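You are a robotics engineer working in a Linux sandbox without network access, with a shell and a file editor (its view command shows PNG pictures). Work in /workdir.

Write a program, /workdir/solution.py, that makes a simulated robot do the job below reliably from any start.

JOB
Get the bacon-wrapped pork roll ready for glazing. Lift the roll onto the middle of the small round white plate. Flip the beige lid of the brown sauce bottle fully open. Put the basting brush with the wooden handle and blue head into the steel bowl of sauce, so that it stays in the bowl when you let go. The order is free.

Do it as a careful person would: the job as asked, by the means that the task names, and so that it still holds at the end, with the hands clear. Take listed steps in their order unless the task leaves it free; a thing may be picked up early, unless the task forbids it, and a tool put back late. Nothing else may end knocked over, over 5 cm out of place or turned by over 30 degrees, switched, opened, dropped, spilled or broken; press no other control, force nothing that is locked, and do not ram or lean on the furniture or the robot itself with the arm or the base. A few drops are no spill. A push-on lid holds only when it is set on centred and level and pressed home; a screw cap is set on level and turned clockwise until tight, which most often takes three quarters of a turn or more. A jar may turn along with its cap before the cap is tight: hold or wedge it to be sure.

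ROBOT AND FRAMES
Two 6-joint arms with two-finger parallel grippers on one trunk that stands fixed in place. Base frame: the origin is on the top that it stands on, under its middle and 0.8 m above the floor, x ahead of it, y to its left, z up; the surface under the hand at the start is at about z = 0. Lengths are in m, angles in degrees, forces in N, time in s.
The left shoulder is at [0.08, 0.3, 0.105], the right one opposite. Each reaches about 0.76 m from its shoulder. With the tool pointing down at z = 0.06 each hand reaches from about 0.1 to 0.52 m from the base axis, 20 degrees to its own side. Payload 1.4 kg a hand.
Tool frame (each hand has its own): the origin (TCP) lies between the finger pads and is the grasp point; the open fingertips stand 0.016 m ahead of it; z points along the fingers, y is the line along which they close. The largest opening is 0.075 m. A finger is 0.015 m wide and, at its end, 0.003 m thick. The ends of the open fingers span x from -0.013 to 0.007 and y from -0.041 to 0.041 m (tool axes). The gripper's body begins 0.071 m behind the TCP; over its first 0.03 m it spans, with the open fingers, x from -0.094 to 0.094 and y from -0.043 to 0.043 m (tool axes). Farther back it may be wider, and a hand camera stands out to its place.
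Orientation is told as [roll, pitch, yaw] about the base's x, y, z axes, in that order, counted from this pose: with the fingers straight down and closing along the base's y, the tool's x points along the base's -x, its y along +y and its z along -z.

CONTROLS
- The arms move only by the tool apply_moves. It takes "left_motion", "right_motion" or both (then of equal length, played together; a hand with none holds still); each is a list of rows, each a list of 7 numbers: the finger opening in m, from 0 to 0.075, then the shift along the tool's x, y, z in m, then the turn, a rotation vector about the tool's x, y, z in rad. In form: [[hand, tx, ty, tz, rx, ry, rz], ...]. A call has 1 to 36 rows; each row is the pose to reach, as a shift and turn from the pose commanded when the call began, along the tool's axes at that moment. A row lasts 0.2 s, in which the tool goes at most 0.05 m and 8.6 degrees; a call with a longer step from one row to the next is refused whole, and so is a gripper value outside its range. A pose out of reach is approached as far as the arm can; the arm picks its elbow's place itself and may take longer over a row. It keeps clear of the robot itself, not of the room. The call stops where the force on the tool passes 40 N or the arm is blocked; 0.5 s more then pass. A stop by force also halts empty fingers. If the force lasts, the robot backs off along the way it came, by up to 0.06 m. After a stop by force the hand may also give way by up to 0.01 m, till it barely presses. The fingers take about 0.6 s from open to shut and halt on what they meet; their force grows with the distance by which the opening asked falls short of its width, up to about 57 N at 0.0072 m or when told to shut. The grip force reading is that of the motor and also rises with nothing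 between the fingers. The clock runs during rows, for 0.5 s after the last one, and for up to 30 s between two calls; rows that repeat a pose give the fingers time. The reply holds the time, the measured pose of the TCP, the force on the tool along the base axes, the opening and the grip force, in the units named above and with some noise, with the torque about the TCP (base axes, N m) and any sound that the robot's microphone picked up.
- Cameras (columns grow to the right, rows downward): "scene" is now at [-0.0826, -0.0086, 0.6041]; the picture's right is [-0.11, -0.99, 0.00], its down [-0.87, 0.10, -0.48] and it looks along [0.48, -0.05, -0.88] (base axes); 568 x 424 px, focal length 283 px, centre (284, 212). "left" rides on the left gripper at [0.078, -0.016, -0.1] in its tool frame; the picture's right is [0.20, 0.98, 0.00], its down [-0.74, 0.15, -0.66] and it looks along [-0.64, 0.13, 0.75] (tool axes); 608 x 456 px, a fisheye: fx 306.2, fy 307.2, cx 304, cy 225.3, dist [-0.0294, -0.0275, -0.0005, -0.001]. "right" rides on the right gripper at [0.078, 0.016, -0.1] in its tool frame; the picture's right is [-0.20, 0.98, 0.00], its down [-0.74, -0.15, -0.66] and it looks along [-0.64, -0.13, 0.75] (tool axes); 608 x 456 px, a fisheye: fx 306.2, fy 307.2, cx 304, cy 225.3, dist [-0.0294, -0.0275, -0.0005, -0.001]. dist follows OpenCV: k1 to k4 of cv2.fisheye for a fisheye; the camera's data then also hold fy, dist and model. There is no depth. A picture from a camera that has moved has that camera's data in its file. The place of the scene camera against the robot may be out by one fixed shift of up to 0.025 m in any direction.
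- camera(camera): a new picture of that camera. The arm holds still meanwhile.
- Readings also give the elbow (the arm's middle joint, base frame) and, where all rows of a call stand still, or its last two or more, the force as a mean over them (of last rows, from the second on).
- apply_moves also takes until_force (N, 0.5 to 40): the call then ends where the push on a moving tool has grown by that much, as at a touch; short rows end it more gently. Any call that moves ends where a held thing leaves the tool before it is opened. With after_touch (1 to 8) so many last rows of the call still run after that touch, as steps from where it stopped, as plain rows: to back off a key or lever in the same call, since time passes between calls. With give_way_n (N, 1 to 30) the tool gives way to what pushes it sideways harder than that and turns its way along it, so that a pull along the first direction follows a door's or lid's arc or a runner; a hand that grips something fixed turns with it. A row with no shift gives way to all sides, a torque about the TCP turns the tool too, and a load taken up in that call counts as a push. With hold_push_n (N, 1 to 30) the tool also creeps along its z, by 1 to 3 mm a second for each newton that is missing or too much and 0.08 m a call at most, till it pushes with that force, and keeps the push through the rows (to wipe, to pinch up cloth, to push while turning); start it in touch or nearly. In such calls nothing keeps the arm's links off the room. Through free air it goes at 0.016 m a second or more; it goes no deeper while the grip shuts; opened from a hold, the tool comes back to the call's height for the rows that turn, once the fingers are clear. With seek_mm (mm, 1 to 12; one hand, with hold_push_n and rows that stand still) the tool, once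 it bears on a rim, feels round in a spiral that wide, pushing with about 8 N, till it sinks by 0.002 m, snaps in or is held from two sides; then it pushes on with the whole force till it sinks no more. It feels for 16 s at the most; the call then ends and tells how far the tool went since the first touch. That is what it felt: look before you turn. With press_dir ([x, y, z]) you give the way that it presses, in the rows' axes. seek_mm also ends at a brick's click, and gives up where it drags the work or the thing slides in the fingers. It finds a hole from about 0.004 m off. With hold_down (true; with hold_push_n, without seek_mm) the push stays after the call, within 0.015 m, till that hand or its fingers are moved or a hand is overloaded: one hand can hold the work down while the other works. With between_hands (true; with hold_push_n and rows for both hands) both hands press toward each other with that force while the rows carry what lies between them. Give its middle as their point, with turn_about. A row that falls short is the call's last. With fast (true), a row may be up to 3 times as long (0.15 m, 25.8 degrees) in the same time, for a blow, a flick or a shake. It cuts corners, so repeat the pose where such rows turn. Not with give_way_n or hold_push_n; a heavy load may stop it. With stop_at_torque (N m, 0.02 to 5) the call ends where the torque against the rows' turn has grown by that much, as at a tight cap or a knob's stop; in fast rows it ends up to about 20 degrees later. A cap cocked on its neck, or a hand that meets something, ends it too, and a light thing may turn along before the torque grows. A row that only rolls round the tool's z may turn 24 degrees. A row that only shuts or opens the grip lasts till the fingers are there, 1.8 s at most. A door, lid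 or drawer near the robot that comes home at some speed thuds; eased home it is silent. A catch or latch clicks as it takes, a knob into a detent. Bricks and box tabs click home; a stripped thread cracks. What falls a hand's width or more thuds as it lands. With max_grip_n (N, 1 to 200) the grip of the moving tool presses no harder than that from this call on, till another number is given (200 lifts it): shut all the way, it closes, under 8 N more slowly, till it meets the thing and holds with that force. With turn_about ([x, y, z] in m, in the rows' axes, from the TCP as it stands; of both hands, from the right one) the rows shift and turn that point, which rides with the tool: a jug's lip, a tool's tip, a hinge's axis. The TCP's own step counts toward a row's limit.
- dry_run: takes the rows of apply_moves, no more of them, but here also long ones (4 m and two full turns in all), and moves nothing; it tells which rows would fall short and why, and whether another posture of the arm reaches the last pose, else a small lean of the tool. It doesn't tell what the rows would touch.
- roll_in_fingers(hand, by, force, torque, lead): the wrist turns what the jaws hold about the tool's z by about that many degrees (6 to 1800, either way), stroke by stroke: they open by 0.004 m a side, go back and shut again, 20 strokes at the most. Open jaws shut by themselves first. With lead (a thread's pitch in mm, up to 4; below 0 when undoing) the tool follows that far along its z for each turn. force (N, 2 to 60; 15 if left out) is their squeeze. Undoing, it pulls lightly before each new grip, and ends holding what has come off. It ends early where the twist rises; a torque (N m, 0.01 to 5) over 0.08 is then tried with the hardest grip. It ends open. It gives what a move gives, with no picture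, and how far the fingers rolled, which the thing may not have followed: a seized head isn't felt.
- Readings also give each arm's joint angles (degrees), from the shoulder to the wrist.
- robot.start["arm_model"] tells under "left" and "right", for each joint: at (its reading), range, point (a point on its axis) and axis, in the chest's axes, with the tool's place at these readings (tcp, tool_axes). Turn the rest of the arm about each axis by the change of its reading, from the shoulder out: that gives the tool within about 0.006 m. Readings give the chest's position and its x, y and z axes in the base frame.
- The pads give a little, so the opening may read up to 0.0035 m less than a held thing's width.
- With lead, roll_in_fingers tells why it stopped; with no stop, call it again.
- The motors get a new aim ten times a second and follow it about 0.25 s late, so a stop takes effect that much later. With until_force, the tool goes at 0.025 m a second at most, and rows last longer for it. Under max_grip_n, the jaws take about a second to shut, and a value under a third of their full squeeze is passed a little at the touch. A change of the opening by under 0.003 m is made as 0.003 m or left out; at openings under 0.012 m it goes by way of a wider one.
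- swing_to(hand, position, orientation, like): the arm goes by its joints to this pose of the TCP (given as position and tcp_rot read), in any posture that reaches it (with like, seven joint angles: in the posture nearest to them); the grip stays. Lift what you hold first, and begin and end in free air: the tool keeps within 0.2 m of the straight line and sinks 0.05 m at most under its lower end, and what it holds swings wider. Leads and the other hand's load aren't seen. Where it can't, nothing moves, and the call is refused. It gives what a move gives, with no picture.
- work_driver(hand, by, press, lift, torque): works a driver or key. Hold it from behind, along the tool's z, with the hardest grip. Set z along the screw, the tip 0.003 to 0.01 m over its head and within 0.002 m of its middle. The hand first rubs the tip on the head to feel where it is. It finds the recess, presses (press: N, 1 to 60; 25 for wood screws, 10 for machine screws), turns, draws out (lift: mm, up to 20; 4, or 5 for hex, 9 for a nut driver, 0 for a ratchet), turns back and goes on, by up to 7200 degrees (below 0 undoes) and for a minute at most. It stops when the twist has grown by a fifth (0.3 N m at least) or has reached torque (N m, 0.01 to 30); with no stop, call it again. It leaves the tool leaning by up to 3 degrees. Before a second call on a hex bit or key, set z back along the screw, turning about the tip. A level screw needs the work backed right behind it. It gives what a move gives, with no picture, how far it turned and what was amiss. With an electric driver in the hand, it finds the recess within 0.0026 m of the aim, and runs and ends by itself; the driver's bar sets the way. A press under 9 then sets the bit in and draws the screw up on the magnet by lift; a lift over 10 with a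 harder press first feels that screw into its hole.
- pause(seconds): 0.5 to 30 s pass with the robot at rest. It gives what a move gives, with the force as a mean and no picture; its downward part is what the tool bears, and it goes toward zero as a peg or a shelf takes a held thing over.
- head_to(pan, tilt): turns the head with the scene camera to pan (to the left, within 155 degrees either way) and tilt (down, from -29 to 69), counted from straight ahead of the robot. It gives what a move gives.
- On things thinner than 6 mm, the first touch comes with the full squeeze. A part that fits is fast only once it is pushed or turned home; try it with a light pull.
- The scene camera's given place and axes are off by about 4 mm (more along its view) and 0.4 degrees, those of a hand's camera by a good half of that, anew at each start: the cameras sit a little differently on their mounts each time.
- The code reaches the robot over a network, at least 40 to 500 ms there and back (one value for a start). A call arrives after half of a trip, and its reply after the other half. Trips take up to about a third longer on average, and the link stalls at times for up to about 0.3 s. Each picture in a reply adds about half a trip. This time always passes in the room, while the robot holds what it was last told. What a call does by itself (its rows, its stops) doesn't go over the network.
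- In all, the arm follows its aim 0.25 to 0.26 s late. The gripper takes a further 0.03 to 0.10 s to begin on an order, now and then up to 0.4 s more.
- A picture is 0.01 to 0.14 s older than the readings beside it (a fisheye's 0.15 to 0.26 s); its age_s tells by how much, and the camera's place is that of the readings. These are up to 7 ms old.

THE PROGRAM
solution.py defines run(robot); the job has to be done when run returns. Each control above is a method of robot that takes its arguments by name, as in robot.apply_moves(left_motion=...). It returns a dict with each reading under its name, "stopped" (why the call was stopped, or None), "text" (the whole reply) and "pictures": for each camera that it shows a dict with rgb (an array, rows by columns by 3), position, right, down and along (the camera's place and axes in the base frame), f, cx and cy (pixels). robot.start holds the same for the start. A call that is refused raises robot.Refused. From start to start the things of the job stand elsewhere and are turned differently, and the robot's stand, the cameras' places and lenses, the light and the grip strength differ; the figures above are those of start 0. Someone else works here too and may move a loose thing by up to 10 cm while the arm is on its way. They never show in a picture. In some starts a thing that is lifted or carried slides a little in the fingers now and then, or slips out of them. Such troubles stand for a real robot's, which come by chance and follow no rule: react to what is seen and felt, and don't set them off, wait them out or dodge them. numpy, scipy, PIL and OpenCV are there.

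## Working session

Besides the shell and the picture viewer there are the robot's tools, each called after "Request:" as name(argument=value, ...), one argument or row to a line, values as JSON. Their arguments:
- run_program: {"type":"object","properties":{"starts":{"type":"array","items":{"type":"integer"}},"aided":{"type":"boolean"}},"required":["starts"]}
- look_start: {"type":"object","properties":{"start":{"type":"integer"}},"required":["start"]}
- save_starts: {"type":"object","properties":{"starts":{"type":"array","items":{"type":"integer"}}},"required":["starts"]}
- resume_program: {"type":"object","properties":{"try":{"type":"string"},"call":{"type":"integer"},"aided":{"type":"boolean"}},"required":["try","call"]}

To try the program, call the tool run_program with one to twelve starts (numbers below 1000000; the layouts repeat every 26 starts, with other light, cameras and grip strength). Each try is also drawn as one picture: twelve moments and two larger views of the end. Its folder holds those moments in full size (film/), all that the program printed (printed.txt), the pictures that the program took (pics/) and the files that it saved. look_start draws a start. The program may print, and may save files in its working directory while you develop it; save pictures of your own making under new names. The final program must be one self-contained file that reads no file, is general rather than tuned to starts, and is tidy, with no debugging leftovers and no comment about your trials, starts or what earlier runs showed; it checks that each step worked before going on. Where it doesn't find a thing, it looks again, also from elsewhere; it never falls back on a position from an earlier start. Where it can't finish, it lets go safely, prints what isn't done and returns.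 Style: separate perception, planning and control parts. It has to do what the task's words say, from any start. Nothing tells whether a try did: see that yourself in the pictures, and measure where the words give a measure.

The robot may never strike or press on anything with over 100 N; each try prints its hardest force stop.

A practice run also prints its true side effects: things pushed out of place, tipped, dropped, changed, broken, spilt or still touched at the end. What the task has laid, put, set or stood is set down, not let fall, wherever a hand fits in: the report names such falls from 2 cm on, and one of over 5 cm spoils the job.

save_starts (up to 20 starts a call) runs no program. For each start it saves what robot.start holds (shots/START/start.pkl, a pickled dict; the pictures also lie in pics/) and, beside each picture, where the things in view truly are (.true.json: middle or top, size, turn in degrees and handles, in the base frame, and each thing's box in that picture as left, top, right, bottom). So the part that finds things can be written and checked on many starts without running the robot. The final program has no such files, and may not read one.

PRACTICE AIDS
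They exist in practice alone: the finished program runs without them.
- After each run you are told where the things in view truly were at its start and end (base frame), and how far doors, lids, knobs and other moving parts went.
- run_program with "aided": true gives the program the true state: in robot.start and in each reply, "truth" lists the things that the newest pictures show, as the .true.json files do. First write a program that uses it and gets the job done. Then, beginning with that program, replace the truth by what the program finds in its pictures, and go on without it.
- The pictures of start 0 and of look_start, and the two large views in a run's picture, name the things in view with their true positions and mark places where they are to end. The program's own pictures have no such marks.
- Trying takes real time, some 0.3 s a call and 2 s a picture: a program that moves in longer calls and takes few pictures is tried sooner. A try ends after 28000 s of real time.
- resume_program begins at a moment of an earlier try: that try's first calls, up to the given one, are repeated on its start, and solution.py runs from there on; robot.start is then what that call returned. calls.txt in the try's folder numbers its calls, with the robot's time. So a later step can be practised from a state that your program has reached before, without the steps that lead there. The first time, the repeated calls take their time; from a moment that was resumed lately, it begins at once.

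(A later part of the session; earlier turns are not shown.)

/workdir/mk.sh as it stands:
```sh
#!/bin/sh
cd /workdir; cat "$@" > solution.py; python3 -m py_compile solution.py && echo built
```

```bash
        self.plate, self.bowl, self.roll, self.brush, self.bottle = self.things
        self.clutter = np.zeros((0, 3))

    def known(self):
        return [thing for thing in self.things if thing.state is not None]

    def set_clutter(self, points, robot_spheres):
        points = points[(points[:, 2] > 0.035) & (points[:, 2] < 0.4) & (np.abs(points[:, :2]).max(1) < 0.8)]
        _, first = np.unique(np.round(points / 0.015), axis=0, return_index=True)
        spots = np.c_[points[first], np.zeros(len(first))][:, None]
        self.clutter = np.array([spot[0, :3] for spot in spots if sphere_gap(spot, robot_spheres) > 0.03
                                 and all(thing.gap(spot) > 0.025 for thing in self.known())]).reshape(-1, 3)


class Eyes:
    """Turns pictures into views, with each camera's calibrated pose and white balance."""

    def __init__(self, rig):
        self.rig = rig
        self.greys = {}
        self.scene_shift = np.zeros(3)

    def hand(self, arm):
        view = View(self.rig.picture(arm.hand), arm.hand, arm.model.camera_pose(arm.angles))
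        view.usable &= ~arm.model.gripper_mask(arm.opening)
        view.grey = self.greys.get(arm.hand, view.grey)
        return view

    def scene(self):
        view = View(self.rig.picture("scene"))
        view.position = view.position + self.scene_shift
        if "scene" not in self.greys:
            self.balance([view])
        view.grey = self.greys["scene"]
        return view

    def balance(self, views):
        """Takes one camera's white balance from these views of it."""
        self.greys[views[0].camera] = table_colour(views)
        for view in views:
            view.grey, view.maps = self.greys[view.camera], {}

    def align_scene(self, view, things):
        """Shifts the scene camera so that it sees the things where the hands do."""
        matrix, vector = 0.01 * np.eye(3), np.zeros(3)
        for thing in things:
            state, support = thing.detect([view], thing.place[:2], NEARBY / 2)
            if support >= thing.enough and flat_distance(state, thing.place) < 0.045:
                ray = unit(state[:3] - view.position)
                across = np.eye(3) - np.outer(ray, ray)
                matrix += across
                vector += across @ (thing.place - view.position)
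        self.scene_shift = self.scene_shift + np.linalg.solve(matrix, vector)

'''
open('src/3_perception.py','w').write(s)
E
cat > src/4_control.py <<'E'

# ---------------------------------------------------------------------------
# Control: moves in true poses, gripping, pictures
# ---------------------------------------------------------------------------

MAX_ROWS = 36
# Paces: the longest shift and turn in one row.
BRISK = (0.036, 7.5)
GENTLE = (0.015, 4.0)
SLOW = (0.005, 2.0)
JOINT_STIFFNESS = np.array([200.0, 250.0, 250.0, 22.0, 15.0, 20.0])

Load = namedtuple("Load", "thing pose")  # a held thing and its pose in the tool frame


class Rig:
    """The robot with its newest readings."""

    def __init__(self, robot):
        self.robot = robot
        self.reply = robot.start
        self.models = {hand: HandModel(robot.start, hand) for hand in HANDS}
        self.arms = [Arm(self, hand) for hand in HANDS]

    def other(self, arm):
        return self.arms[1 - self.arms.index(arm)]

    def call(self, control, **arguments):
        try:
            reply = getattr(self.robot, control)(**arguments)
        except self.robot.Refused as refusal:
            raise Trouble(f"{control} was refused: {refusal}") from refusal
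        self.reply = {**self.reply, **reply}
        return reply

    def picture(self, camera):
        return self.call("camera", camera=camera)["pictures"][camera]


class Arm:
    """One arm. Its poses are true ones: the calibrated offsets are taken out here."""

    def __init__(self, rig, hand):
        self.rig = rig
        self.hand = hand
        self.side = 1 if hand == "left" else -1
        self.model = rig.models[hand]
        self.chain = self.model.chain
        self.aim = self.angles
        self.grip = min(FULL_OPENING, self.opening)
        self.load = None

    @property
    def angles(self):
        return self.model.motor_angles(self.rig.reply)

    @property
    def pose(self):
        return self.model.tool_pose(self.angles)

    @property
    def target(self):
        """The pose last commanded."""
        return self.model.tool_pose(self.aim)

    @property
    def opening(self):
        return self.rig.reply[self.hand + "_gripper_width"]

    @property
    def holding(self):
        return self.grip == 0 and self.opening > 0.006

    def azimuth(self, point):
        return heading(np.asarray(point) - self.chain.points[0])

    def solve(self, pose, near=None, slack=1.5):
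        """Motor angles for a true pose; None where the joints do not allow it."""
        seed = self.chain.reference if near is None else near
        q = self.chain.inverse(pose, seed + self.model.offsets)
        if q is None or self.chain.slack(q - self.model.offsets) < slack:
            return None
        return q - self.model.offsets

    def solve_all(self, poses, near=None, slack=1.5):
        path = []
        for pose in poses:
            near = self.solve(pose, near, slack)
            if near is None:
                return None
            path.append(near)
        return path

    def joint_path(self, start, end, pace=BRISK):
        """Motor angles from `start` to `end`, so close together that `pace` is kept."""
        count = 1
        while True:
            path = [start + (end - start) * k / count for k in range(count + 1)]
            poses = [self.chain.forward(q) for q in path]
            excess = max(max(np.linalg.norm(a[0] - b[0]) / pace[0], angle_between(a[1], b[1]) / pace[1])
                         for a, b in zip(poses, poses[1:]))
            if excess <= 1:
                return path[1:]
            count = int(np.ceil(count * excess))

    def play(self, path, grip=None, rest=1, **options):
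        """Runs motor angles as rows. Returns why the robot stopped early, or None."""
        if grip is not None:
            self.grip = float(np.clip(grip, 0, FULL_OPENING))
        path = list(path) + [path[-1]] * rest
        for begin in range(0, len(path), MAX_ROWS):
            part = path[begin:begin + MAX_ROWS]
            origin, axes = self.chain.forward(self.aim)
            rows = [[self.grip, *(axes.T @ (p - origin)).tolist(),
                     *cv2.Rodrigues(axes.T @ rot)[0].ravel().tolist()]
                    for p, rot in map(self.chain.forward, part)]
            reply = self.rig.call("apply_moves", **{self.hand + "_motion": rows}, **options)
            self.aim = part[-1]
            if reply["stopped"]:
                self.aim = self.angles
                return reply["stopped"]
        return None

    def run(self, path, **options):
        """As `play`, where a stop is not expected."""
        reason = self.play(path, **options)
        if reason:
            raise Trouble(f"the {self.hand} arm was stopped: {reason}")

    def path_through(self, poses, pace):
        stations = [self.target, *poses]
        steps = [step for a, b in zip(stations, stations[1:]) for step in straight(a, b, *pace)]
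        path = self.solve_all(steps, self.aim, slack=0.0)
        if path is None:
            raise Trouble(f"the {self.hand} arm cannot reach along its path")
        return path

    def line(self, *poses, pace=GENTLE, **options):
        self.run(self.path_through(poses, pace), **options)

    def feel(self, pose, force):
        """Moves slowly until the push has grown by `force`; returns how far it stayed short."""
        reason = self.play(self.path_through([pose], SLOW), until_force=force)
        return float(np.linalg.norm(pose[0] - self.pose[0])) if reason else 0.0

    def settle(self, pose):
        """Trims the command until the soft joints have brought the tool to that place."""
        for _ in range(2):
            error = pose[0] - self.pose[0]
            if 0.0012 < np.linalg.norm(error) < 0.012:
                self.line(moved(self.target, error))

    def press(self, q, force, point):
        """Aims so far beyond `q` that the soft joints, held there, exert `force` at `point`."""
        _, _, points, axes = self.chain.links(q + self.model.offsets)
        torques = np.cross(axes, point - points) @ force
        self.run(self.joint_path(self.aim, q + np.degrees(torques / JOINT_STIFFNESS), SLOW))

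    def resync(self):
        """In free air the arm rests at its aim; a wide gap means that the aim was lost track of."""
        (p, rot), (q, other) = self.pose, self.target
        if not self.holding and (np.linalg.norm(p - q) > 0.006 or angle_between(rot, other) > 2):
            self.aim = self.angles

    def shut(self, force):
        self.play([self.aim], grip=0.0, rest=5, max_grip_n=force)

    def open(self, opening):
        self.load = None
        self.play([self.aim], grip=opening, rest=3, max_grip_n=200)

E
cat > src/5_planning.py <<'E'

# ---------------------------------------------------------------------------
# Planning: clearances, routes, viewpoints, grasps and the work on the lid
# ---------------------------------------------------------------------------

LEAST_GAP, AMPLE_GAP = 0.005, 0.035
LEAST_SLACK, AMPLE_SLACK = 3.0, 12.0
LOW_THINGS = 0.02  # boards and trays up to this height do not show as clutter
CRUISE_HEIGHT, CARRY_HEIGHT = 0.1, 0.042
TRUNK = np.array([-0.02, 0.0, 0.8]), 0.06


def finger_points(opening):
    return np.array([[x, side * (opening / 2 + y), z, 0.0] for z, back, front, thick in FINGER_SECTIONS
                     for x in np.linspace(back, front, 2 + int((front - back) / 0.018))
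                     for y in (0, thick) for side in (-1, 1)])


def hand_spheres(camera):
    """Palm, motor and camera in the tool frame."""
    palm = [[x, y, -0.074, 0.012] for x in np.linspace(-0.085, -0.003, 6)
            for y in np.linspace(-0.036, 0.036, 5)]
    behind = np.asarray(camera) + [0.008, 0, -0.01]
    return np.vstack([palm, beads([-0.042, 0, -0.1], [-0.042, 0, -0.2], 0.031, 5),
                      beads([0, behind[1], -0.122], behind, 0.007, 5), [[*behind, 0.019]]])


def home_pose(arm):
    return np.array([0.27, 0.32 * arm.side, 0.26]), pointing(0, 55)


class Body:
    """One arm's shape: `ends` (fingers and load), `hand` and `links`, as spheres."""

    def __init__(self, arm, opening, load=None):
        self.arm = arm
        self.tool_ends = finger_points(opening)
        if load is not None:
            self.tool_ends = np.vstack([self.tool_ends, placed(load.thing.SHAPE, load.pose)])
        self.tool_hand = hand_spheres(arm.model.told_mount[0])

    def parts(self, q):
        p, rot, points, axes = self.arm.chain.links(q + self.arm.model.offsets)
        wrist = unit(points[4] - points[5] - axes[5] * (axes[5] @ (points[4] - points[5])))
        links = np.vstack([beads(at_height(points[0], 0.03), points[1], 0.05, 3),
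                           beads(points[1], points[2], 0.042, 7), beads(points[2], points[3], 0.045, 7),
                           beads(points[4], points[4] + 0.03 * wrist, 0.042, 2)])
        return placed(self.tool_ends, (p, rot)), placed(self.tool_hand, (p, rot)), links

    def spheres(self, q):
        return np.vstack(self.parts(q))


class Space:
    """The room that one arm has, with that finger opening and load, as things stand."""

    def __init__(self, world, arm, opening, load=None, alone=False):
        self.world = world
        self.arm = arm
        self.body = Body(arm, opening, load)
        self.things = [thing for thing in world.known() if load is None or thing is not load.thing]
        other = arm.rig.other(arm)
        self.other = Body(other, other.opening).spheres(other.aim)[-19:-16 if alone else None] if alone \
            else Body(other, other.opening).spheres(other.aim)

    def measure(self, q, touch=()):
        """The arm's least distance from all but what its ends may `touch`, and its hand's lowest height."""
        ends, hand, links = self.body.parts(q)
        rest = np.vstack([hand, links])
        whole = np.vstack([ends, rest])
        tool = whole[:len(ends) + len(hand)]
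        clutter = self.world.clutter
        # Clutter reaches farther than its points: staying off the points alone is just acceptable.
        gaps = [max(column_gap(tool, clutter * [1, 1, 1.5], 0.03),
                    min(column_gap(tool, clutter, 0.005), LEAST_GAP + 0.001)),
                (hand[:, 2] - hand[:, 3]).min() - LOW_THINGS, column_gap(tool, *TRUNK),
                sphere_gap(tool, links[:7]), sphere_gap(whole, self.other)]
        gaps += [thing.gap(rest if thing in touch else whole) for thing in self.things]
        return min(gaps), (tool[:, 2] - tool[:, 3]).min()

    def rate(self, poses, touch=()):
        """From 0 to 2 for room and reach at these poses; minus infinity where one is impossible."""
        path = self.arm.solve_all(poses, slack=LEAST_SLACK)
        if path is None:
            return -np.inf
        gap = min(self.measure(q, touch)[0] for q in path)
        if gap < LEAST_GAP:
            return -np.inf
        return min(gap / AMPLE_GAP, 1) + min(min(map(self.arm.chain.slack, path)) / AMPLE_SLACK, 1)

    def _vias(self, start, goal):
        middle = straight(start, goal, np.linalg.norm(goal[0] - start[0]) / 1.9 + 1e-6, 360)[0]
        poses = [home_pose(self.arm)]
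        for pose in (start, goal, middle):
            poses += [moved(pose, 0.05 * UP), moved(pose, 0.12 * UP), backed(pose, 0.06)]
            poses += [(at_height(pose[0], 0.27), pointing(self.arm.azimuth(pose[0]), 45))]
        poses += [moved(middle, 0.07 * level(direction)) for direction in range(0, 360, 90)]
        return [q for q in map(self.arm.solve, poses) if q is not None]

    def _leg(self, start, end, pace):
        tool_pose = self.arm.model.tool_pose
        return (self.arm.solve_all(straight(tool_pose(start), tool_pose(end), *pace), start, slack=0.0)
                or self.arm.joint_path(start, end, pace))

    def route(self, goal, height, pace):
        """Motor angles to a pose: the shortest way that keeps its distance and its height."""
        arm = self.arm
        end = arm.solve(goal)
        if end is None:
            raise Trouble(f"the {arm.hand} arm cannot reach where it is to go")
        nodes = [arm.aim, end] + self._vias(arm.target, goal)
        places = np.array([arm.model.tool_pose(q)[0] for q in nodes])
        lengths = cdist(places, places) + 0.001 * cdist(nodes, nodes, "chebyshev") + 0.02
        chains = [(0, *vias, 1) for count in range(3) for vias in permutations(range(2, len(nodes)), count)]
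        chains.sort(key=lambda chain: lengths[chain[:-1], chain[1:]].sum())
        at_ends = np.array([self.measure(q) for q in nodes[:2]])

        def clear(q, ramp):
            """Next to its ends a route may be as tight and as low as they are."""
            away = np.linalg.norm(places[:2] - arm.model.tool_pose(q)[0], axis=1)
            needed = np.minimum((at_ends + ramp * away[:, None]).min(0), (0.015 + 0.05 * ramp, height))
            return np.all(self.measure(q) >= needed - 0.004)

        for ramp in (0.25, 0.08):
            verdicts = {}
            for chain in chains:
                legs = list(zip(chain, chain[1:]))
                for a, b in legs:
                    if (a, b) not in verdicts and all(verdicts.get(leg, True) for leg in legs):
                        verdicts[a, b] = clear(nodes[b], ramp) and all(
                            clear(q, ramp) for q in self._leg(nodes[a], nodes[b], (0.025, 8.0)))
                if all(verdicts.get(leg) for leg in legs):
                    return [q for a, b in legs for q in self._leg(nodes[a], nodes[b], pace) + [nodes[b]]][:-1]
        raise Trouble(f"no free way was found for the {arm.hand} arm")

    def viewpoint(self, thing, unlike):
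        """A pose from which the hand's camera sees the thing, looking unlike the given directions."""
        options = []
        for swing, dip, back in product(range(-60, 61, 20), (45, 60, 75), (0.1, 0.14)):
            pose = backed((thing.place, pointing(self.arm.azimuth(thing.place) + swing, dip)), back)
            score = self.rate([pose]) - 0.002 * abs(swing) - 0.008 * abs(dip - 65) - back
            sight = beads(compose(pose, self.arm.model.told_mount)[0], thing.place, 0.02, 8)[:-2]
            if all(other.gap(sight) > 0 for other in self.things if other is self.world.bottle is not thing):
                novelty = min((np.linalg.norm(pose[1][:, 2] - other) for other in unlike), default=1)
                options.append((score + 1.5 * min(novelty, 0.5), pose))
        return best_of(options, f"the {self.arm.hand} hand has no view of the {thing.name}")


def best_of(options, otherwise):
    """The choice with the highest score among pairs of score and choice."""
    score, choice = max(options, key=lambda option: option[0], default=(-np.inf, None))
    if score == -np.inf:
        raise Trouble(otherwise)
    return choice


Grasp = namedtuple("Grasp", "arm style pose opening")  # the tool's pose in the thing's frame


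class Errand:
    """How one thing is taken up and set down at its goal."""

    HOVER = 0.07      # length of the straight approach
    LIFT = 0.03
    GRIP_FORCE = 0.0
    WIDTHS = ()       # finger openings that show a proper hold
    TOUCH_DOWN = 0.0  # the last stretch of the approach, on which the fingers may meet the support

    def __init__(self, world, thing, goal):
        self.world, self.thing, self.goal = world, thing, goal
        self.failed = []

    def grasps(self):
        """Yields a style, the tool's pose in the thing's frame, the opening and a penalty."""
        raise NotImplementedError

    def stations(self, direction):
        """The thing's poses, headed that way: over the goal, nearly there, and pressed home."""
        raise NotImplementedError

    def is_done(self):
        raise NotImplementedError

    def pick_poses(self, grasp):
        """Tool poses: hovering, gripping, lifted."""
        pose = compose(self.thing.pose(), grasp.pose)
        return backed(pose, self.HOVER), pose, moved(pose, self.LIFT * UP)

    def drop_poses(self, arm, load, direction):
        """Tool poses: with the goal in view, the three stations, and drawn back."""
        over, near, home = (compose(pose, invert(load.pose)) for pose in self.stations(direction))
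        camera = compose(over, arm.model.told_mount)[0]
        ray = over[1] @ [-0.3, 0.0, 0.95]
        spot = camera + ray * (self.goal.place[2] - camera[2]) / min(ray[2], -0.3)
        return moved(over, at_height(self.goal.place - spot, 0)), over, near, home, backed(near, 0.05)

    def _drops(self, arm, load, width, step):
        space = Space(self.world, arm, width + 0.02, load, alone=True)
        empty = Space(self.world, arm, width + 0.02, alone=True)
        for direction in range(0, 360, step):
            poses = self.drop_poses(arm, load, direction)
            score = space.rate(poses[:4], touch=(self.goal,))
            if score > -np.inf:
                yield min(score, empty.rate(poses[3:], touch=(self.thing, self.world.plate))), direction

    def plan_drop(self, arm):
        """The heading in which to set the held thing down."""
        now = heading(compose(arm.target, arm.load.pose)[1][:, 0])
        return best_of([(score - 0.002 * abs(wrap(direction - now)), direction)
                        for score, direction in self._drops(arm, arm.load, arm.opening, 10)],
                       f"the {self.thing.name} cannot be brought to the {self.goal.name}")

    def plan_grasp(self, arms):
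        picks = []
        for arm in arms:
            spaces = {}
            for style, pose, opening, penalty in self.grasps():
                if opening not in spaces:
                    spaces[opening] = Space(self.world, arm, opening, alone=True)
                grasp = Grasp(arm, style, pose, opening)
                penalty += 0.3 * self.failed.count((arm, style))
                picks.append((spaces[opening].rate(self.pick_poses(grasp), (self.thing,)) - penalty, grasp))
        options = []
        for score, grasp in sorted(picks, key=lambda pick: -pick[0]):
            if score + 2 <= max((option[0] for option in options), default=-np.inf) or len(options) > 9:
                break
            drops = list(self._drops(grasp.arm, Load(self.thing, invert(grasp.pose)), np.mean(self.WIDTHS), 20))
            if drops:
                options.append((score + max(drops)[0], grasp))
        return best_of(options, f"no hand can take the {self.thing.name} to the {self.goal.name}")


class RollErrand(Errand):
    GRIP_FORCE = 6.0
    WIDTHS = (0.038, 0.064)
    OFF_CENTRE = 0.014

    def __init__(self, world):
        super().__init__(world, world.roll, world.plate)

    def grasps(self):
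        for end, dip, lean in product((0, 180), (50, 58, 65, 75, 90, 105, 120), (0, -15, 15)):
            rot = turn([1, 0, 0], lean) @ pointing(end, dip)
            lowest = placed(finger_points(FULL_OPENING), (np.zeros(3), rot))[:, 2].min()
            rise = max(0.001, 0.006 - Roll.RESTING_HEIGHT - lowest)
            yield (end, dip, lean), (rise * UP, rot), FULL_OPENING, 0.03 * abs(lean) + 0.004 * abs(dip - 70)

    def resting_place(self):
        return self.goal.place + (Plate.FLOOR - Plate.HEIGHT + Roll.RESTING_HEIGHT) * UP

    def stations(self, direction):
        return [(self.resting_place() + rise * UP, turn(UP, direction)) for rise in (0.045, 0.016, -0.008)]

    def is_done(self):
        return flat_distance(self.thing.place, self.goal.place) < self.OFF_CENTRE


class BrushErrand(Errand):
    HOVER = 0.075
    LIFT = 0.045
    GRIP_FORCE = 25.0
    WIDTHS = (0.007, 0.024)
    TOUCH_DOWN = 0.014

    def __init__(self, world):
        super().__init__(world, world.brush, world.bowl)

    def grasps(self):
        for end, dip, along, opening in product((180, 0), (55, 70, 80, 90, 105), (0.033, 0.06), (0.045, 0.03)):
            rot = pointing(end, dip)
            penalty = 0.006 * abs(dip - 80) + 15 * (along - 0.033) + 20 * (0.045 - opening)
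            yield (end, dip, along), (np.array([-along, 0, 0]) - 0.005 * rot[:, 2], rot), opening, penalty

    def stations(self, direction):
        """The head goes to the foot of the far wall: only from there does the brush not tip out."""
        poses = []
        for out, height, slope in ((0.022, 0.072, -8), (0.032, 0.013, -29), (0.041, 0.008, -29.5)):
            axes = Brush.axes([0, 0, 0, direction, slope])
            tip = self.goal.place + out * level(direction) + (height - Bowl.HEIGHT) * UP
            poses.append((tip - Brush.HALF_LENGTH * axes[:, 0], axes))
        return poses

    def is_done(self):
        tip, rim = self.thing.tip, self.goal.place
        return flat_distance(tip, rim) < Bowl.RADIUS and tip[2] < rim[2] - 0.025 and self.thing.state[4] < -18


class LidPlan:
    """One hand holds the bottle; the other lifts the tab with its shut fingers and turns the lid over."""

    FINGERTIP = np.array([0.001, 0.0, TIP_AHEAD])
    FULLY_OPEN = 150.0

    def __init__(self, bottle, holder, hold, opener, slant, dip):
        self.bottle, self.holder, self.opener = bottle, holder, opener
        self.hold = hold    # rotation of the holding hand
        self.slant = slant  # of the opening fingers, against the way from the tab to the hinge
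        self.dip = dip

    def hold_poses(self):
        """In front of the bottle, and round its body."""
        grip = backed((self.bottle.place - 0.061 * UP, self.hold), -0.003)
        return backed(grip, 0.057), grip

    def _with_tip_at(self, point):
        rot = pointing(self.bottle.tab + 180 + self.slant, self.dip, -90 * np.sign(self.slant))
        return point - rot @ self.FINGERTIP, rot

    def under_tab(self):
        sine = np.sin(np.radians(self.slant))
        return self._with_tip_at(self.bottle.place + (0.0215 + 0.0042 * abs(sine)) * level(self.bottle.tab)
                                 + 0.006 * sine * level(self.bottle.tab - 90)
                                 - (0.0045 + 0.012 * np.sin(np.radians(self.dip))) * UP)

    def before_tab(self):
        return moved(self.under_tab(), -0.035 * level(self.bottle.tab + 180 + self.slant))

    def watching(self):
        return moved(backed(self.under_tab(), 0.065), 0.04 * UP)

    def on_arc(self, angle, radius=0.037):
        hinge, axes = self.bottle.lid_pose(angle)
        return self._with_tip_at(hinge + radius * axes[:, 0] - 0.003 * np.sign(self.slant) * axes[:, 1])

    def sweep(self, start, end):
        """From outside under the raised lid, and round the hinge."""
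        entry = float(np.clip(start - 16, 6, 110))
        return ([self.on_arc(entry, 0.057), self.on_arc(entry, 0.045)]
                + [self.on_arc(angle) for angle in np.linspace(entry + 18, end, 2 + int((end - entry) / 15))])

    def unsweep(self):
        """Back from the open lid and out."""
        return [self.on_arc(110, 0.042), self.on_arc(90, 0.055), backed(self.on_arc(90, 0.055), 0.05)]

    def opener_poses(self):
        return [self.watching(), self.before_tab(), self.under_tab(), self.on_arc(30), self.on_arc(90),
                self.on_arc(self.FULLY_OPEN + 10), self.unsweep()[-1]]

    @classmethod
    def choose(cls, world, rig):
        bottle = world.bottle
        swept = np.vstack([bottle.lid_spheres(angle) for angle in (50, 100, cls.FULLY_OPEN)])
        options = []
        for holder in rig.arms:
            opener = rig.other(holder)
            holding, opening = Space(world, holder, FULL_OPENING, alone=True), Space(world, opener, 0, alone=True)
            holds, flips = [], []
            for swing, dip in product(range(-80, 81, 10), (5, 13)):
                plan = cls(bottle, holder, pointing(holder.azimuth(bottle.place) + swing, dip), opener, 0, 0)
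                score = holding.rate(plan.hold_poses(), (bottle,)) - 0.02 * dip
                if score > -np.inf:
                    shape = np.vstack([holding.body.spheres(q) for q in holder.solve_all(plan.hold_poses())])
                    holds.append((score, plan.hold, shape))
            for slant, sign, dip in product((45, 58, 70, 80, 90, 100), (-1, 1), (2, 14, 25)):
                plan = cls(bottle, holder, None, opener, sign * slant, dip)
                score = opening.rate(plan.opener_poses(), (bottle,)) - 0.02 * (abs(slant - 73) + dip)
                fingers = placed(finger_points(0), plan.on_arc(cls.FULLY_OPEN + 5))
                if score > -np.inf and column_gap(fingers, bottle.place, Bottle.CAP_RADIUS) > 0.001:
                    shape = np.vstack([opening.body.spheres(q) for q in opener.solve_all(plan.opener_poses())])
                    flips.append((score, plan, np.vstack([shape, swept])))
            for (hold_score, hold, shape), (score, plan, other) in product(holds, flips):
                gap = sphere_gap(shape, other)
                if gap > LEAST_GAP:
                    options.append((hold_score + score + min(gap / 0.025, 1),
                                    cls(bottle, holder, hold, opener, plan.slant, plan.dip)))
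        return best_of(options, "the hands cannot get at the bottle's lid")

E
python3 - <<'E'
s=open('/workdir/src/5_planning.py').read()
s=s.replace('''        self.other = Body(other, other.opening).spheres(other.aim)[-19:-16 if alone else None] if alone \\
            else Body(other, other.opening).spheres(other.aim)
''','''        posture = other.solve(home_pose(other)) if alone else other.aim
        self.other = Body(other, other.opening).spheres(posture)
''')
s=s.replace('''    """The room that one arm has, with that finger opening and load, as things stand."""
''','''    """The room that one arm has with that opening and load; `alone` takes the other arm as parked."""
''')
open('/workdir/src/5_planning.py','w').write(s)
E
cat > src/6_jobs.py <<'E'

# ---------------------------------------------------------------------------
# The jobs
# ---------------------------------------------------------------------------

ATTEMPTS = 7
# Left-hand poses above all that stands on the table: position, azimuth, dip, spin.
SURVEY = [((0.36, 0.30, 0.25), 0, 66, 0), ((0.40, 0.25, 0.23), -25, 68, 35),
          ((0.30, 0.22, 0.30), -15, 55, -35), ((0.27, 0.16, 0.31), -45, 50, 10),
          ((0.36, 0.12, 0.30), -45, 58, -25), ((0.25, 0.27, 0.26), -10, 58, 40),
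          ((0.25, 0.33, 0.23), -20, 70, -10)]
BUMP_FORCE = 12.0
TOUCH_FORCE = 4.0
TAB_FORCES = (3, 5, 6.5, 8, 9.5, 11, 13, 15, 18)


class Cook:
    """Looks, plans, acts and checks, step by step."""

    def __init__(self, robot):
        self.rig = Rig(robot)
        self.eyes = Eyes(self.rig)
        self.world = World()
        self.calibration = Calibration(self.rig.models)

    # -- Getting about ------------------------------------------------------

    def space(self, arm, opening=0.0):
        return Space(self.world, arm, max(arm.opening, opening), arm.load)

    def go(self, arm, pose, opening=None):
        if arm.load is None:
            arm.run(self.space(arm, opening or 0.0).route(pose, CRUISE_HEIGHT, BRISK), grip=opening)
        else:
            arm.run(self.space(arm).route(pose, CARRY_HEIGHT, GENTLE))
        arm.resync()
        if np.linalg.norm(arm.pose[0] - pose[0]) > 0.025:
            raise Trouble(f"the {arm.hand} arm did not get where it was sent")

    def back_out(self, arm, distance=0.06):
        """Draws the hand back along its fingers, as far as it reaches."""
        for share in (1.0, 0.7, 0.4):
            path = arm.solve_all(straight(arm.target, backed(arm.target, share * distance), *GENTLE), arm.aim, 0.0)
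            if path is not None:
                arm.play(path)
                break
        arm.resync()

    def withdraw(self, arm):
        """Sets down whatever the hand holds, lets go and parks the arm."""
        if arm.load is not None:
            thing = arm.load.thing
            if arm.holding:
                lowest = self.space(arm).measure(arm.aim)[1]
                arm.feel(moved(arm.target, -(lowest + 0.003) * UP), 2 * TOUCH_FORCE)
            thing.adopt(thing.state_at(compose(arm.pose, arm.load.pose)))
        if arm.load is not None or arm.holding:
            arm.open(arm.opening + 0.026)
        gap, lowest = self.space(arm).measure(arm.aim)
        if gap < 0.015 or lowest < 0.05:
            self.back_out(arm)
        if np.linalg.norm(arm.pose[0] - home_pose(arm)[0]) > 0.02:
            self.go(arm, home_pose(arm))

    def withdraw_both(self):
        """A hand that holds something goes last."""
        for arm in sorted(self.rig.arms, key=lambda arm: arm.holding):
            try:
                self.withdraw(arm)
            except Trouble as trouble:
                print(f"Parking: {trouble}.")

    # -- Looking ------------------------------------------------------------

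    def survey(self, offset=0.0):
        """Calibrates both hands from high poses, and returns the views taken there."""
        shots = []
        for arm in self.rig.arms:
            poses = [(np.array([x + offset, y * arm.side, z]), pointing(azimuth * arm.side, dip, spin * arm.side))
                     for (x, y, z), azimuth, dip, spin in SURVEY]
            for q in [q for q in map(arm.solve, poses) if q is not None]:
                arm.run(arm.joint_path(arm.aim, q), grip=FULL_OPENING)
                arm.resync()
                shots.append((arm, arm.angles, self.eyes.hand(arm)))
                self.calibration.add(*shots[-1][1:])
            arm.run(arm.joint_path(arm.aim, arm.solve(home_pose(arm))))
            self.eyes.balance([view for owner, _, view in shots if owner is arm])
        if self.calibration.solve() > 1.5:
            raise Trouble("the hands' pictures do not agree with their poses")
        for arm, q, view in shots:
            view.position, view.rot = arm.model.camera_pose(q)
        return [view for _, _, view in shots]

    def prepare(self):
        arms = self.rig.arms
        postures = [(arm, q) for arm in arms for q in (arm.aim, arm.solve(home_pose(arm)))]
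        views = self.survey(-0.015 if self.calibration.shots else 0.0)
        for thing in self.world.things:
            state, support = thing.detect(views)
            if support >= thing.enough:
                thing.adopt(state)
        self.eyes.align_scene(self.eyes.scene(), self.world.known())
        self.refresh()
        self.world.set_clutter(self.calibration.landmarks(),
                               np.vstack([Body(arm, FULL_OPENING).spheres(q) for arm, q in postures]))

    def refresh(self):
        """Brings the places up to date with the scene camera; returns the things it does not show."""
        view = self.eyes.scene()
        held = [arm.load.thing for arm in self.rig.arms if arm.load is not None]
        unseen = []
        for thing in self.world.things:
            if thing in held:
                continue
            state, support = (None, 0.0) if thing.state is None else thing.fit([view], thing.state)
            if support < 0.75:
                state, support = thing.detect([view])
            if support < thing.enough:
                unseen.append(thing)
            elif thing.state is None or (np.linalg.norm(view.pixels(state[:3]) - view.pixels(thing.place))
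                                         > 0.015 * view.scale(thing.place)):
                thing.adopt(state)
        return unseen

    def search(self, things):
        """With both arms parked: makes sure of these things, by the scene camera or else the hands."""
        missing = [thing for thing in self.refresh() if thing in things]
        if missing:
            views = self.survey(np.random.uniform(-0.02, 0.01))
            for thing in missing:
                state, support = thing.detect(views)
                if support >= thing.enough:
                    thing.adopt(state)
                elif thing.state is None:
                    raise Trouble(f"the {thing.name} was not found")

    def inspect(self, arm, things, unlike=()):
        """Goes where the hand's camera shows these things, and returns that view."""
        unlike = list(unlike)
        for _ in range(3):
            pose = self.space(arm).viewpoint(things[0], unlike)
            self.go(arm, pose)
            view = self.eyes.hand(arm)
            if all(thing.observe(view) for thing in things):
                return view
            unlike.append(pose[1][:, 2])
        raise Trouble(f"the {arm.hand} hand does not see the {things[0].name}")

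    def confirm(self, arm, thing, within):
        """A look from where the hand is: the thing has to be where it was taken to be."""
        before, view = thing.place.copy(), self.eyes.hand(arm)
        if not thing.observe(view):
            raise Trouble(f"the {thing.name} is no longer where it was")
        if flat_distance(before, thing.place) > within:
            raise Trouble(f"the {thing.name} has moved")
        return view

    def check_load(self, errand, arm):
        """Makes sure that the thing is still held, and sees how it sits in the fingers."""
        if not errand.WIDTHS[0] < arm.opening < errand.WIDTHS[1]:
            raise Trouble(f"the {errand.thing.name} is not between the fingers")
        thing, view = errand.thing, self.eyes.hand(arm)
        thing.adopt(thing.state_at(compose(arm.pose, arm.load.pose)))
        state, support = thing.fit([view], thing.state)
        if support < thing.enough:
            state, support = thing.detect([view], thing.place[:2], NEARBY / 2)
        if support >= thing.enough:
            thing.adopt(state)
            arm.load = Load(thing, compose(invert(arm.pose), thing.pose()))
        return view

    # -- The roll and the brush ----------------------------------------------

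    def pick_up(self, errand):
        thing = errand.thing
        grasp = errand.plan_grasp(self.rig.arms)
        arm, before = grasp.arm, thing.place.copy()
        self.inspect(arm, [thing], [errand.pick_poses(grasp)[1][1][:, 2]])
        if flat_distance(before, thing.place) > 0.012:
            grasp = errand.plan_grasp([arm])
        self.go(arm, errand.pick_poses(grasp)[0], grasp.opening)
        self.confirm(arm, thing, 0.015)
        hover, grip, lifted = errand.pick_poses(grasp)
        errand.failed.append((arm, grasp.style))
        arm.line(backed(grip, errand.HOVER - 0.015))
        if arm.feel(backed(grip, errand.TOUCH_DOWN), BUMP_FORCE) > 0.008:
            raise Trouble(f"the fingers met something on their way to the {thing.name}")
        if errand.TOUCH_DOWN and arm.feel(grip, TOUCH_FORCE):
            arm.line(moved(arm.target, 0.0015 * UP))
        arm.shut(errand.GRIP_FORCE)
        if not errand.WIDTHS[0] < arm.opening < errand.WIDTHS[1]:
            arm.open(grasp.opening)
            raise Trouble(f"the fingers did not close on the {thing.name}")
        errand.failed.pop()
        arm.load = Load(thing, compose(invert(arm.pose), thing.pose()))
        arm.line(lifted)
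        self.check_load(errand, arm)
        return arm

    def set_down(self, errand, arm):
        self.refresh()
        for _ in range(4):
            direction = errand.plan_drop(arm)
            self.go(arm, errand.drop_poses(arm, arm.load, direction)[0])
            before = errand.goal.place.copy()
            if not errand.goal.observe(self.check_load(errand, arm)):
                self.inspect(arm, [errand.goal])
            if flat_distance(before, errand.goal.place) < 0.018:
                break
        else:
            raise Trouble(f"the {errand.goal.name} does not stay in its place")
        _, over, near, _, _ = errand.drop_poses(arm, arm.load, direction)
        arm.line(over, near)
        self.check_load(errand, arm)
        _, _, near, home, _ = errand.drop_poses(arm, arm.load, direction)
        arm.settle(near)
        arm.feel(moved((arm.target[0], home[1]), home[0] - near[0]), TOUCH_FORCE)
        errand.thing.adopt(errand.thing.state_at(compose(arm.pose, arm.load.pose)))
        arm.open(arm.opening + 0.026)
        self.back_out(arm)

    def verify(self, errand, arm):
        """Two looks at the thing and its goal, from different sides."""
        first = self.inspect(arm, [errand.goal, errand.thing])
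        if not errand.is_done():
            self.inspect(arm, [errand.goal, errand.thing], [arm.pose[1][:, 2]])
        return errand.is_done()

    def carry(self, errand):
        self.search([errand.thing, errand.goal])
        if errand.is_done():
            nearest = min(self.rig.arms, key=lambda arm: flat_distance(arm.pose[0], errand.goal.place))
            if self.verify(errand, nearest):
                return
            self.withdraw(nearest)
        arm = self.pick_up(errand)
        self.set_down(errand, arm)
        errand.thing.observe(self.eyes.hand(arm))
        if not self.verify(errand, arm):
            raise Trouble(f"the {errand.thing.name} does not lie as it should in the {errand.goal.name}")

    # -- The lid --------------------------------------------------------------

    def study_bottle(self):
        """Finds the tab of the shut lid, by the scene camera and the hands."""
        bottle, views = self.world.bottle, [self.eyes.scene()]
        unlike = {arm: [] for arm in self.rig.arms}
        for arm in 2 * self.rig.arms:
            views.append(self.inspect(arm, [bottle], unlike[arm]))
            unlike[arm].append(arm.pose[1][:, 2])
            self.withdraw(arm)
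            if len(views) > 2 and bottle.find_tab(views):
                return
        raise Trouble("the lid's tab was not made out")

    def hold_bottle(self, plan):
        """The opening hand watches the bottle while the other one goes to it and takes hold."""
        bottle, holder, opener = self.world.bottle, plan.holder, plan.opener
        planned = bottle.place.copy()
        self.inspect(holder, [bottle])
        if flat_distance(planned, bottle.place) > 0.02:
            raise Trouble("the bottle has moved")
        before, grip = plan.hold_poses()
        self.go(holder, before, FULL_OPENING)
        opener.shut(15)
        self.go(opener, plan.watching())
        self.confirm(opener, bottle, 0.018)
        holder.settle(before)
        if holder.feel(moved(holder.target, grip[0] - before[0]), BUMP_FORCE) > 0.008:
            raise Trouble("the fingers met something on their way to the bottle")
        holder.shut(30)
        if abs(holder.opening - 2 * Bottle.RADIUS) > 0.007:
            raise Trouble("the fingers did not close on the bottle")

    def read_lid(self, plan):
        bottle = self.world.bottle
        if not bottle.find_lid(self.confirm(plan.opener, bottle, 0.02)):
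            raise Trouble("the lid cannot be seen")
        return bottle.angle

    def snap_lid(self, plan):
        """Lifts the tab ever harder until it gives, while the bottle is held down."""
        holder, opener = plan.holder, plan.opener
        relaxed = holder.aim
        holder.press(relaxed, -6.0 * UP, holder.pose[0])
        opener.line(plan.before_tab())
        self.confirm(opener, self.world.bottle, 0.01)
        before, under = plan.before_tab(), plan.under_tab()
        opener.line(before)
        opener.settle(before)
        opener.line(moved(opener.target, under[0] - before[0]), pace=SLOW)
        q = opener.path_through([moved(opener.target, 0.003 * UP)], SLOW)[-1]
        tip = compose(under, (plan.FINGERTIP, np.eye(3)))[0]
        for force in TAB_FORCES:
            opener.press(q, force * UP - (1.5 + 0.1 * force) * level(self.world.bottle.tab), tip)
            if compose(opener.pose, (plan.FINGERTIP, np.eye(3)))[0][2] - tip[2] > 0.018:
                break
        holder.run(holder.joint_path(holder.aim, relaxed, SLOW))
        opener.line(moved(opener.target, 0.012 * level(self.world.bottle.tab)), plan.watching())

    def open_lid(self):
        bottle = self.world.bottle
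        self.search([bottle])
        if bottle.angle < 10:
            self.study_bottle()
        plan = LidPlan.choose(self.world, self.rig)
        self.hold_bottle(plan)
        beyond = 8
        for _ in range(5):
            angle = self.read_lid(plan)
            if angle >= plan.FULLY_OPEN - 4:
                break
            if angle < 20:
                self.snap_lid(plan)
            else:
                plan.opener.line(*plan.sweep(angle, plan.FULLY_OPEN + beyond), pace=SLOW, rest=2)
                plan.opener.line(*plan.unsweep(), plan.watching())
                beyond += 7
        plan.holder.open(FULL_OPENING)
        self.back_out(plan.holder)
        if self.read_lid(plan) < plan.FULLY_OPEN - 6:
            raise Trouble("the lid is not fully open")

    # -- All together ---------------------------------------------------------

    def attempt(self, title, job, *arguments):
        for _ in range(ATTEMPTS):
            try:
                job(*arguments)
                return True
            except Trouble as trouble:
                print(f"{title}: {trouble}.")
            finally:
                self.withdraw_both()
        return False

    def work(self):
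        """Returns what is left undone."""
        errands = {"Roll onto the plate": RollErrand(self.world), "Brush into the bowl": BrushErrand(self.world)}
        lid = "Lid open"
        if not self.attempt("Looking round", self.prepare):
            return [*errands, lid]
        done = {title: self.attempt(title, self.carry, errand) for title, errand in errands.items()}
        done[lid] = self.attempt(lid, self.open_lid)
        self.refresh()
        for title, errand in errands.items():
            if not done[title] or not errand.is_done():
                done[title] = self.attempt(title, self.carry, errand)
        return [title for title in done if not done[title]]


def run(robot):
    undone = Cook(robot).work()
    print("Not done: " + "; ".join(undone) + "." if undone else "All three steps are done.")
E
cat > dev/log.py <<'E'


# ---- dev only
import pickle, os, sys, time
np.set_printoptions(precision=4,suppress=True,linewidth=190)
_LOG=open('log.txt','w')
def dlog(*a): print(*a,file=_LOG,flush=True)
_n=[0]; _calls=[0]; _RIG=[None]; _cpu=[time.process_time()]
_call=Rig.call
def _c(self,control,**a):
    _RIG[0]=self; _calls[0]+=1; r=_call(self,control,**a); return r
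Rig.call=_c
_play=Arm.play
def _p(self,path,grip=None,rest=1,**o):
    cpu=time.process_time()-_cpu[0]
    why=_play(self,path,grip,rest,**o); r=self.rig.reply; _cpu[0]=time.process_time()
    f=sys._getframe(1); names=[]
    while f and len(names)<3:
        if f.f_code.co_name not in('run','line','_w'): names.append(f.f_code.co_name)
        f=f.f_back
    if 'survey' not in names or why: dlog(f"#{_calls[0]} {self.hand[0]} t{r['clock']:.0f} cpu{cpu:.1f} {'<'.join(names[:2])} n{len(path)} aim",self.target[0].round(3),'err',((self.pose[0]-self.target[0])*1000).round(1),'F',r[self.hand+'_contact_force'],'w',self.opening,why or '',*[l for l in r['text'].split('\n') if 'sound' in l or 'hear' in l])
    return why
Arm.play=_p
def _save(v,rig,arm=None):
    _n[0]+=1; v.n=_n[0]
    pickle.dump(dict(rgb=v.rgb,usable=np.packbits(v.usable),pic={k:x for k,x in rig.reply['pictures'][v.camera].items() if k!='rgb'},pose=(v.position,v.rot),tool=arm and arm.pose,hand=v.camera,q=arm and arm.angles,grey=v.grey,truth=rig.reply.get('truth'),t=rig.reply['clock']),open(f'v{_n[0]:03d}.pkl','wb'))
    return v
_h=Eyes.hand; _s=Eyes.scene
Eyes.hand=lambda self,arm:_save(_h(self,arm),self.rig,arm)
Eyes.scene=lambda self:_save(_s(self),self.rig)
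def _tr(name):
    key={'plate':'side plate','bowl':'steel sauce bowl','roll':'bacon-wrapped pork roll','brush':'pastry brush','bottle':'sauce flip lid'}[name]
    for t in _RIG[0].reply.get('truth') or []:
        if t['name']==key: return ('T',t.get('centre',t.get('top')),t.get('yaw',''),t.get('tilt',''),t.get('now',''))
    return ()
_det=Thing.detect
def _d(self,views,*a):
    st,su=_det(self,views,*a); dlog('   detect',self.name,'v%d'%views[-1].n,views[-1].camera,st,round(su,2),*_tr(self.name)); return st,su
Thing.detect=_d
_cl=Cook.check_load
def _w(self,e,arm):
    b=arm.load.pose; v=_cl(self,e,arm); a=arm.load.pose; dlog('   load v%d'%v.n,(a[0]*1000).round(1),'change',((a[0]-b[0])*1000).round(1),round(angle_between(a[1],b[1]),1),e.thing.state,*_tr(e.thing.name)); return v
Cook.check_load=_w
def _wrap(cls,name,show):
    f=getattr(cls,name)
    def _w(self,*a,**k):
        r=f(self,*a,**k); dlog('  ',name,*show(self,r,*a)); return r
    setattr(cls,name,_w)
_wrap(Errand,'plan_grasp',lambda s,r,*a:(r.arm.hand,r.style,r.opening))
_wrap(Errand,'plan_drop',lambda s,r,*a:(r,))
_wrap(Bottle,'find_tab',lambda s,r,*a:(r,s.tab))
_wrap(Bottle,'find_lid',lambda s,r,*a:(r,s.angle))
_wrap(Thing,'observe',lambda s,r,*a:(s.name,r,s.state))
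_wrap(Eyes,'align_scene',lambda s,r,*a:(s.scene_shift,))
_wrap(World,'set_clutter',lambda s,r,*a:(len(s.clutter),))
_wrap(Calibration,'solve',lambda s,r,*a:(round(r,2),len(s.pairs),*[np.r_[m.errors[:6],m.errors[6:9]*1000].round(1) for m in s.models.values()]))
_wrap(Cook,'hold_bottle',lambda s,r,p:(p.holder.hand,round(heading(p.hold[:,2])),round(p.hold[2,2],2),p.slant,p.dip))
_wrap(Cook,'verify',lambda s,r,e,a:(r,round(flat_distance(e.thing.place,e.goal.place),4)))
_ti=Trouble.__init__
def _t(self,*a): Exception.__init__(self,*a); dlog('TROUBLE',*a)
Trouble.__init__=_t
E
cat > dev/base.py <<'E'
import pickle,glob,sys,os,time,json
for f in sorted(glob.glob('/workdir/src/[1-6]_*.py')): exec(compile(open(f).read(),f,'exec'))
np.set_printoptions(precision=4,suppress=True,linewidth=170)
load=lambda s:pickle.load(open(f'/workdir/shots/{s}/start.pkl','rb'))
def lv(run,n):
    d=pickle.load(open(f'/workdir/runs/{run}/v{n:03d}.pkl','rb')); v=View({**d['pic'],'rgb':d['rgb']},d['hand'],d['pose']); u=d['usable']
    v.usable=u if u.ndim==2 else np.unpackbits(u)[:v.usable.size].reshape(v.usable.shape).astype(bool); v.d=d; v.grey=d.get('grey',v.grey); return v
def grid(ims,n,out='/workdir/view/a.png'):
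    H=max(i.shape[0] for i in ims);W=max(i.shape[1] for i in ims)
    ims=[cv2.copyMakeBorder(np.ascontiguousarray(i if i.ndim==3 else np.dstack([i]*3)),0,H-i.shape[0],0,W-i.shape[1],0) for i in ims]
    while len(ims)%n: ims.append(ims[0]*0)
    cv2.imwrite(out,np.vstack([np.hstack(ims[i:i+n]) for i in range(0,len(ims),n)])[:,:,::-1])
def crop(v,P,half=60,k=3,pts=(),gain=1.0,flip=False):
    u=np.round(v.pixels(P)).astype(int); im=cv2.copyMakeBorder(v.rgb,400,400,400,400,0)[u[1]+400-half:u[1]+400+half,u[0]+400-half:u[0]+400+half]
    im=np.clip(cv2.resize(im,None,fx=k,fy=k,interpolation=cv2.INTER_CUBIC)*float(gain),0,255).astype(np.uint8)
    if len(pts):
        for x in v.pixels(np.array(pts)): cv2.circle(im,tuple(np.round((x-u+half+.5)*k-.5).astype(int).tolist()),1,(0,255,0),-1)
    return np.ascontiguousarray(im[::-1,::-1]) if flip else im
def full(v,th=None,x=None,k=.66):
    im=v.rgb.copy(); im[~v.usable]//=2
    if th is not None:
        for u in th._points(v,np.array(x,float)): cv2.circle(im,tuple(np.round(np.clip(u,-99,999)).astype(int).tolist()),2,(0,255,0),-1)
    return cv2.resize(im,None,fx=k,fy=k,interpolation=cv2.INTER_AREA)
class Fake:
    def __init__(s,n): s.start=load(n)
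def ds(s,run='015'):
    r=f'{run}_start{s}'; n=len(glob.glob(f'/workdir/runs/{r}/v*.pkl'))
    V=[lv(r,k) for k in range(1,n+1)]; S=View(pickle.load(open(f'/workdir/runs/{r}/scene.pk','rb'))[0]); S.d=dict(hand='scene')
    st=pickle.load(open(f'/workdir/runs/{r}/start.pk','rb')); M={h:HandModel(st,h) for h in HANDS}
    for h,e in pickle.load(open(f'/workdir/runs/{r}/cal.pk','rb')).items(): M[h].errors=e
    for v in V: v.position,v.rot=M[v.d['hand']].camera_pose(v.d['q']); v.model=M[v.d['hand']]
    o=np.array([0,[0,-.1,-.05][s%3],0])
    T=dict(roll=o+[.438,.284,.043],plate=o+[.38,-.02,.006],cap=o+[.24,.1,.194],brush=o+[.251,-.171,.022],bowl=o+[.44,-.185,.053])
    for h,vs in (('left',V[:7]),('right',V[7:14]),('scene',[S])):
        g=table_colour(vs)
        for v in V+[S]:
            if v.d['hand']==h: v.grey=g
    return V,S,T
ALL=(3,4,5,6,7,8,9,10,11,12); FULL=(3,5,6,8,9,12)
def show(th,v,x,half=110,k=2,gain=1.3):
    return crop(v,x[:3],half,k,np.vstack([l for l,_ in th.loops(v,np.array(x,float))]),gain)
def mkworld(s):
    c=Cook(Fake(s)); w=c.world; o=np.array([0,[0,-.1,-.05][s%3],0])
    w.roll.adopt([*(o+[.435,.284,.043]),100]); w.plate.adopt(o+[.38,-.02,.019]); w.bowl.adopt(o+[.44,-.185,.052]); w.brush.adopt([*(o+[.251,-.171,.022]),-92,11]); w.bottle.adopt(o+[.24,.1,.187]); w.bottle.tab=180
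    w.clutter=o+np.array([[.52,.44,.1],[.53,.43,.12],[.41,.48,.05],[.6,.12,.05],[.62,.2,.05],[.7,.4,.13]])
    for a in c.rig.arms: a.aim=a.solve(home_pose(a))
    return c
E
cat > dev/t9.py <<'E'
exec(open('/workdir/dev/base.py').read())
for s in (0,1,2):
    c=mkworld(s); w=c.world
    for E in (RollErrand,BrushErrand):
        e=E(w); t=time.time(); g=e.plan_grasp(c.rig.arms); arm=g.arm; t1=time.time()-t
        sp=Space(w,arm,g.opening); P=e.pick_poses(g); vp=sp.viewpoint(e.thing,[P[1][1][:,2]]); t2=time.time()-t
        r=sp.route(vp,CRUISE_HEIGHT,BRISK); arm.aim=r[-1]; r2=sp.route(P[0],CRUISE_HEIGHT,BRISK); t3=time.time()-t
        arm.aim=arm.solve(P[2]); arm.load=Load(e.thing,invert(g.pose)); c.rig.reply[arm.hand+'_gripper_width']=np.mean(e.WIDTHS); d=e.plan_drop(arm); D=e.drop_poses(arm,arm.load,d)
        s2=c.space(arm); r3=s2.route(D[0],CARRY_HEIGHT,GENTLE)
        print(s,e.thing.name,arm.hand,g.style,g.opening,'rate',round(sp.rate(P,(e.thing,)),2),'view',round(heading(vp[1][:,2])),vp[1][2,2].round(2),len(r),len(r2),'drop',d,round(s2.rate(D[:4],(e.goal,)),2),len(r3),'zmax',max(arm.model.tool_pose(q)[0][2] for q in r3).round(3),np.round([t1,t2,t3,time.time()-t],1))
        e.thing.adopt(e.thing.state_at(e.stations(d)[2])); arm.load=None; arm.aim=arm.solve(D[4]); c.rig.reply[arm.hand+'_gripper_width']=.075
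        vp=c.space(arm).viewpoint(e.goal,[]); r=c.space(arm).route(vp,CRUISE_HEIGHT,BRISK); arm.aim=r[-1]; r2=c.space(arm).route(home_pose(arm),CRUISE_HEIGHT,BRISK); print('    verify',round(heading(vp[1][:,2])),vp[1][2,2].round(2),len(r),len(r2),e.is_done()); arm.aim=r2[-1]
    t=time.time(); p=LidPlan.choose(w,c.rig); print('  lid',p.holder.hand,round(heading(p.hold[:,2])),p.hold[2,2].round(2),p.slant,p.dip,p.under_tab()[1][:,0],p.under_tab()[0]+p.under_tab()[1]@p.FINGERTIP-w.bottle.place,p.on_arc(90)[0]+p.under_tab()[1]@p.FINGERTIP-w.bottle.place,round(time.time()-t,1))
    vp=c.space(p.holder).viewpoint(w.bottle,[]); r=c.space(p.holder).route(vp,CRUISE_HEIGHT,BRISK); p.holder.aim=r[-1]; r2=c.space(p.holder).route(p.hold_poses()[0],CRUISE_HEIGHT,BRISK); p.holder.aim=r2[-1]
    c.rig.reply[p.opener.hand+'_gripper_width']=0; r3=c.space(p.opener).route(p.watching(),CRUISE_HEIGHT,BRISK); print('    ',round(heading(vp[1][:,2])),vp[1][2,2].round(2),len(r),len(r2),len(r3),round(time.time()-t,1))
E
python3 dev/t9.py
```

```text
0 roll left (180, 75, 0) 0.075 rate 1.98 view -2 -0.87 5 11 drop 100 2 22 zmax 0.076 [0.5 0.6 0.6 0.9]
    verify -85 -0.87 3 15 True
0 brush right (180, 80, 0.033) 0.045 rate 2 view 14 -0.87 6 13 drop 270 2 18 zmax 0.131 [0.9 0.9 1.  1.3]
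    verify 17 -0.87 10 6 True
  lid left -78 -0.22 80 2 [ 0.9848 -0.1736 -0.    ] [-0.0256  0.0059 -0.0049] [0.021 0.003 0.037] 1.1
     -48 -0.71 7 8 20 1.6
1 roll left (180, 65, 0) 0.075 rate 1.87 view -17 -0.87 6 9 drop 100 1.94 21 zmax 0.076 [0.6 0.7 0.8 1.1]
    verify -73 -0.87 2 14 True
1 brush right (180, 80, 0.033) 0.045 rate 2 view -31 -0.87 5 19 drop 260 2 18 zmax 0.131 [0.9 0.9 1.  1.4]
    verify 2 -0.87 11 5 True
  lid right 79 -0.22 -70 14 [ 0.9397  0.342  -0.    ] [-0.0254 -0.0056 -0.0074] [ 0.021 -0.003  0.037] 1.7
     59 -0.71 8 8 20 2.0
2 roll left (180, 75, 0) 0.075 rate 1.98 view -10 -0.87 6 10 drop 160 1.94 24 zmax 0.076 [0.5 0.6 0.6 1. ]
    verify -89 -0.87 13 15 True
2 brush right (180, 80, 0.033) 0.045 rate 2 view -18 -0.87 6 17 drop 270 2 18 zmax 0.131 [0.7 0.8 0.9 1.2]
    verify 10 -0.87 11 6 True
  lid right 83 -0.09 -70 14 [ 0.9397  0.342  -0.    ] [-0.0254 -0.0056 -0.0074] [ 0.021 -0.003  0.037] 1.4
     63 -0.71 9 6 20 1.7
```

```bash
cd /workdir && ./mk.sh src/[1-6]_*.py dev/log.py
```

```text
built
```

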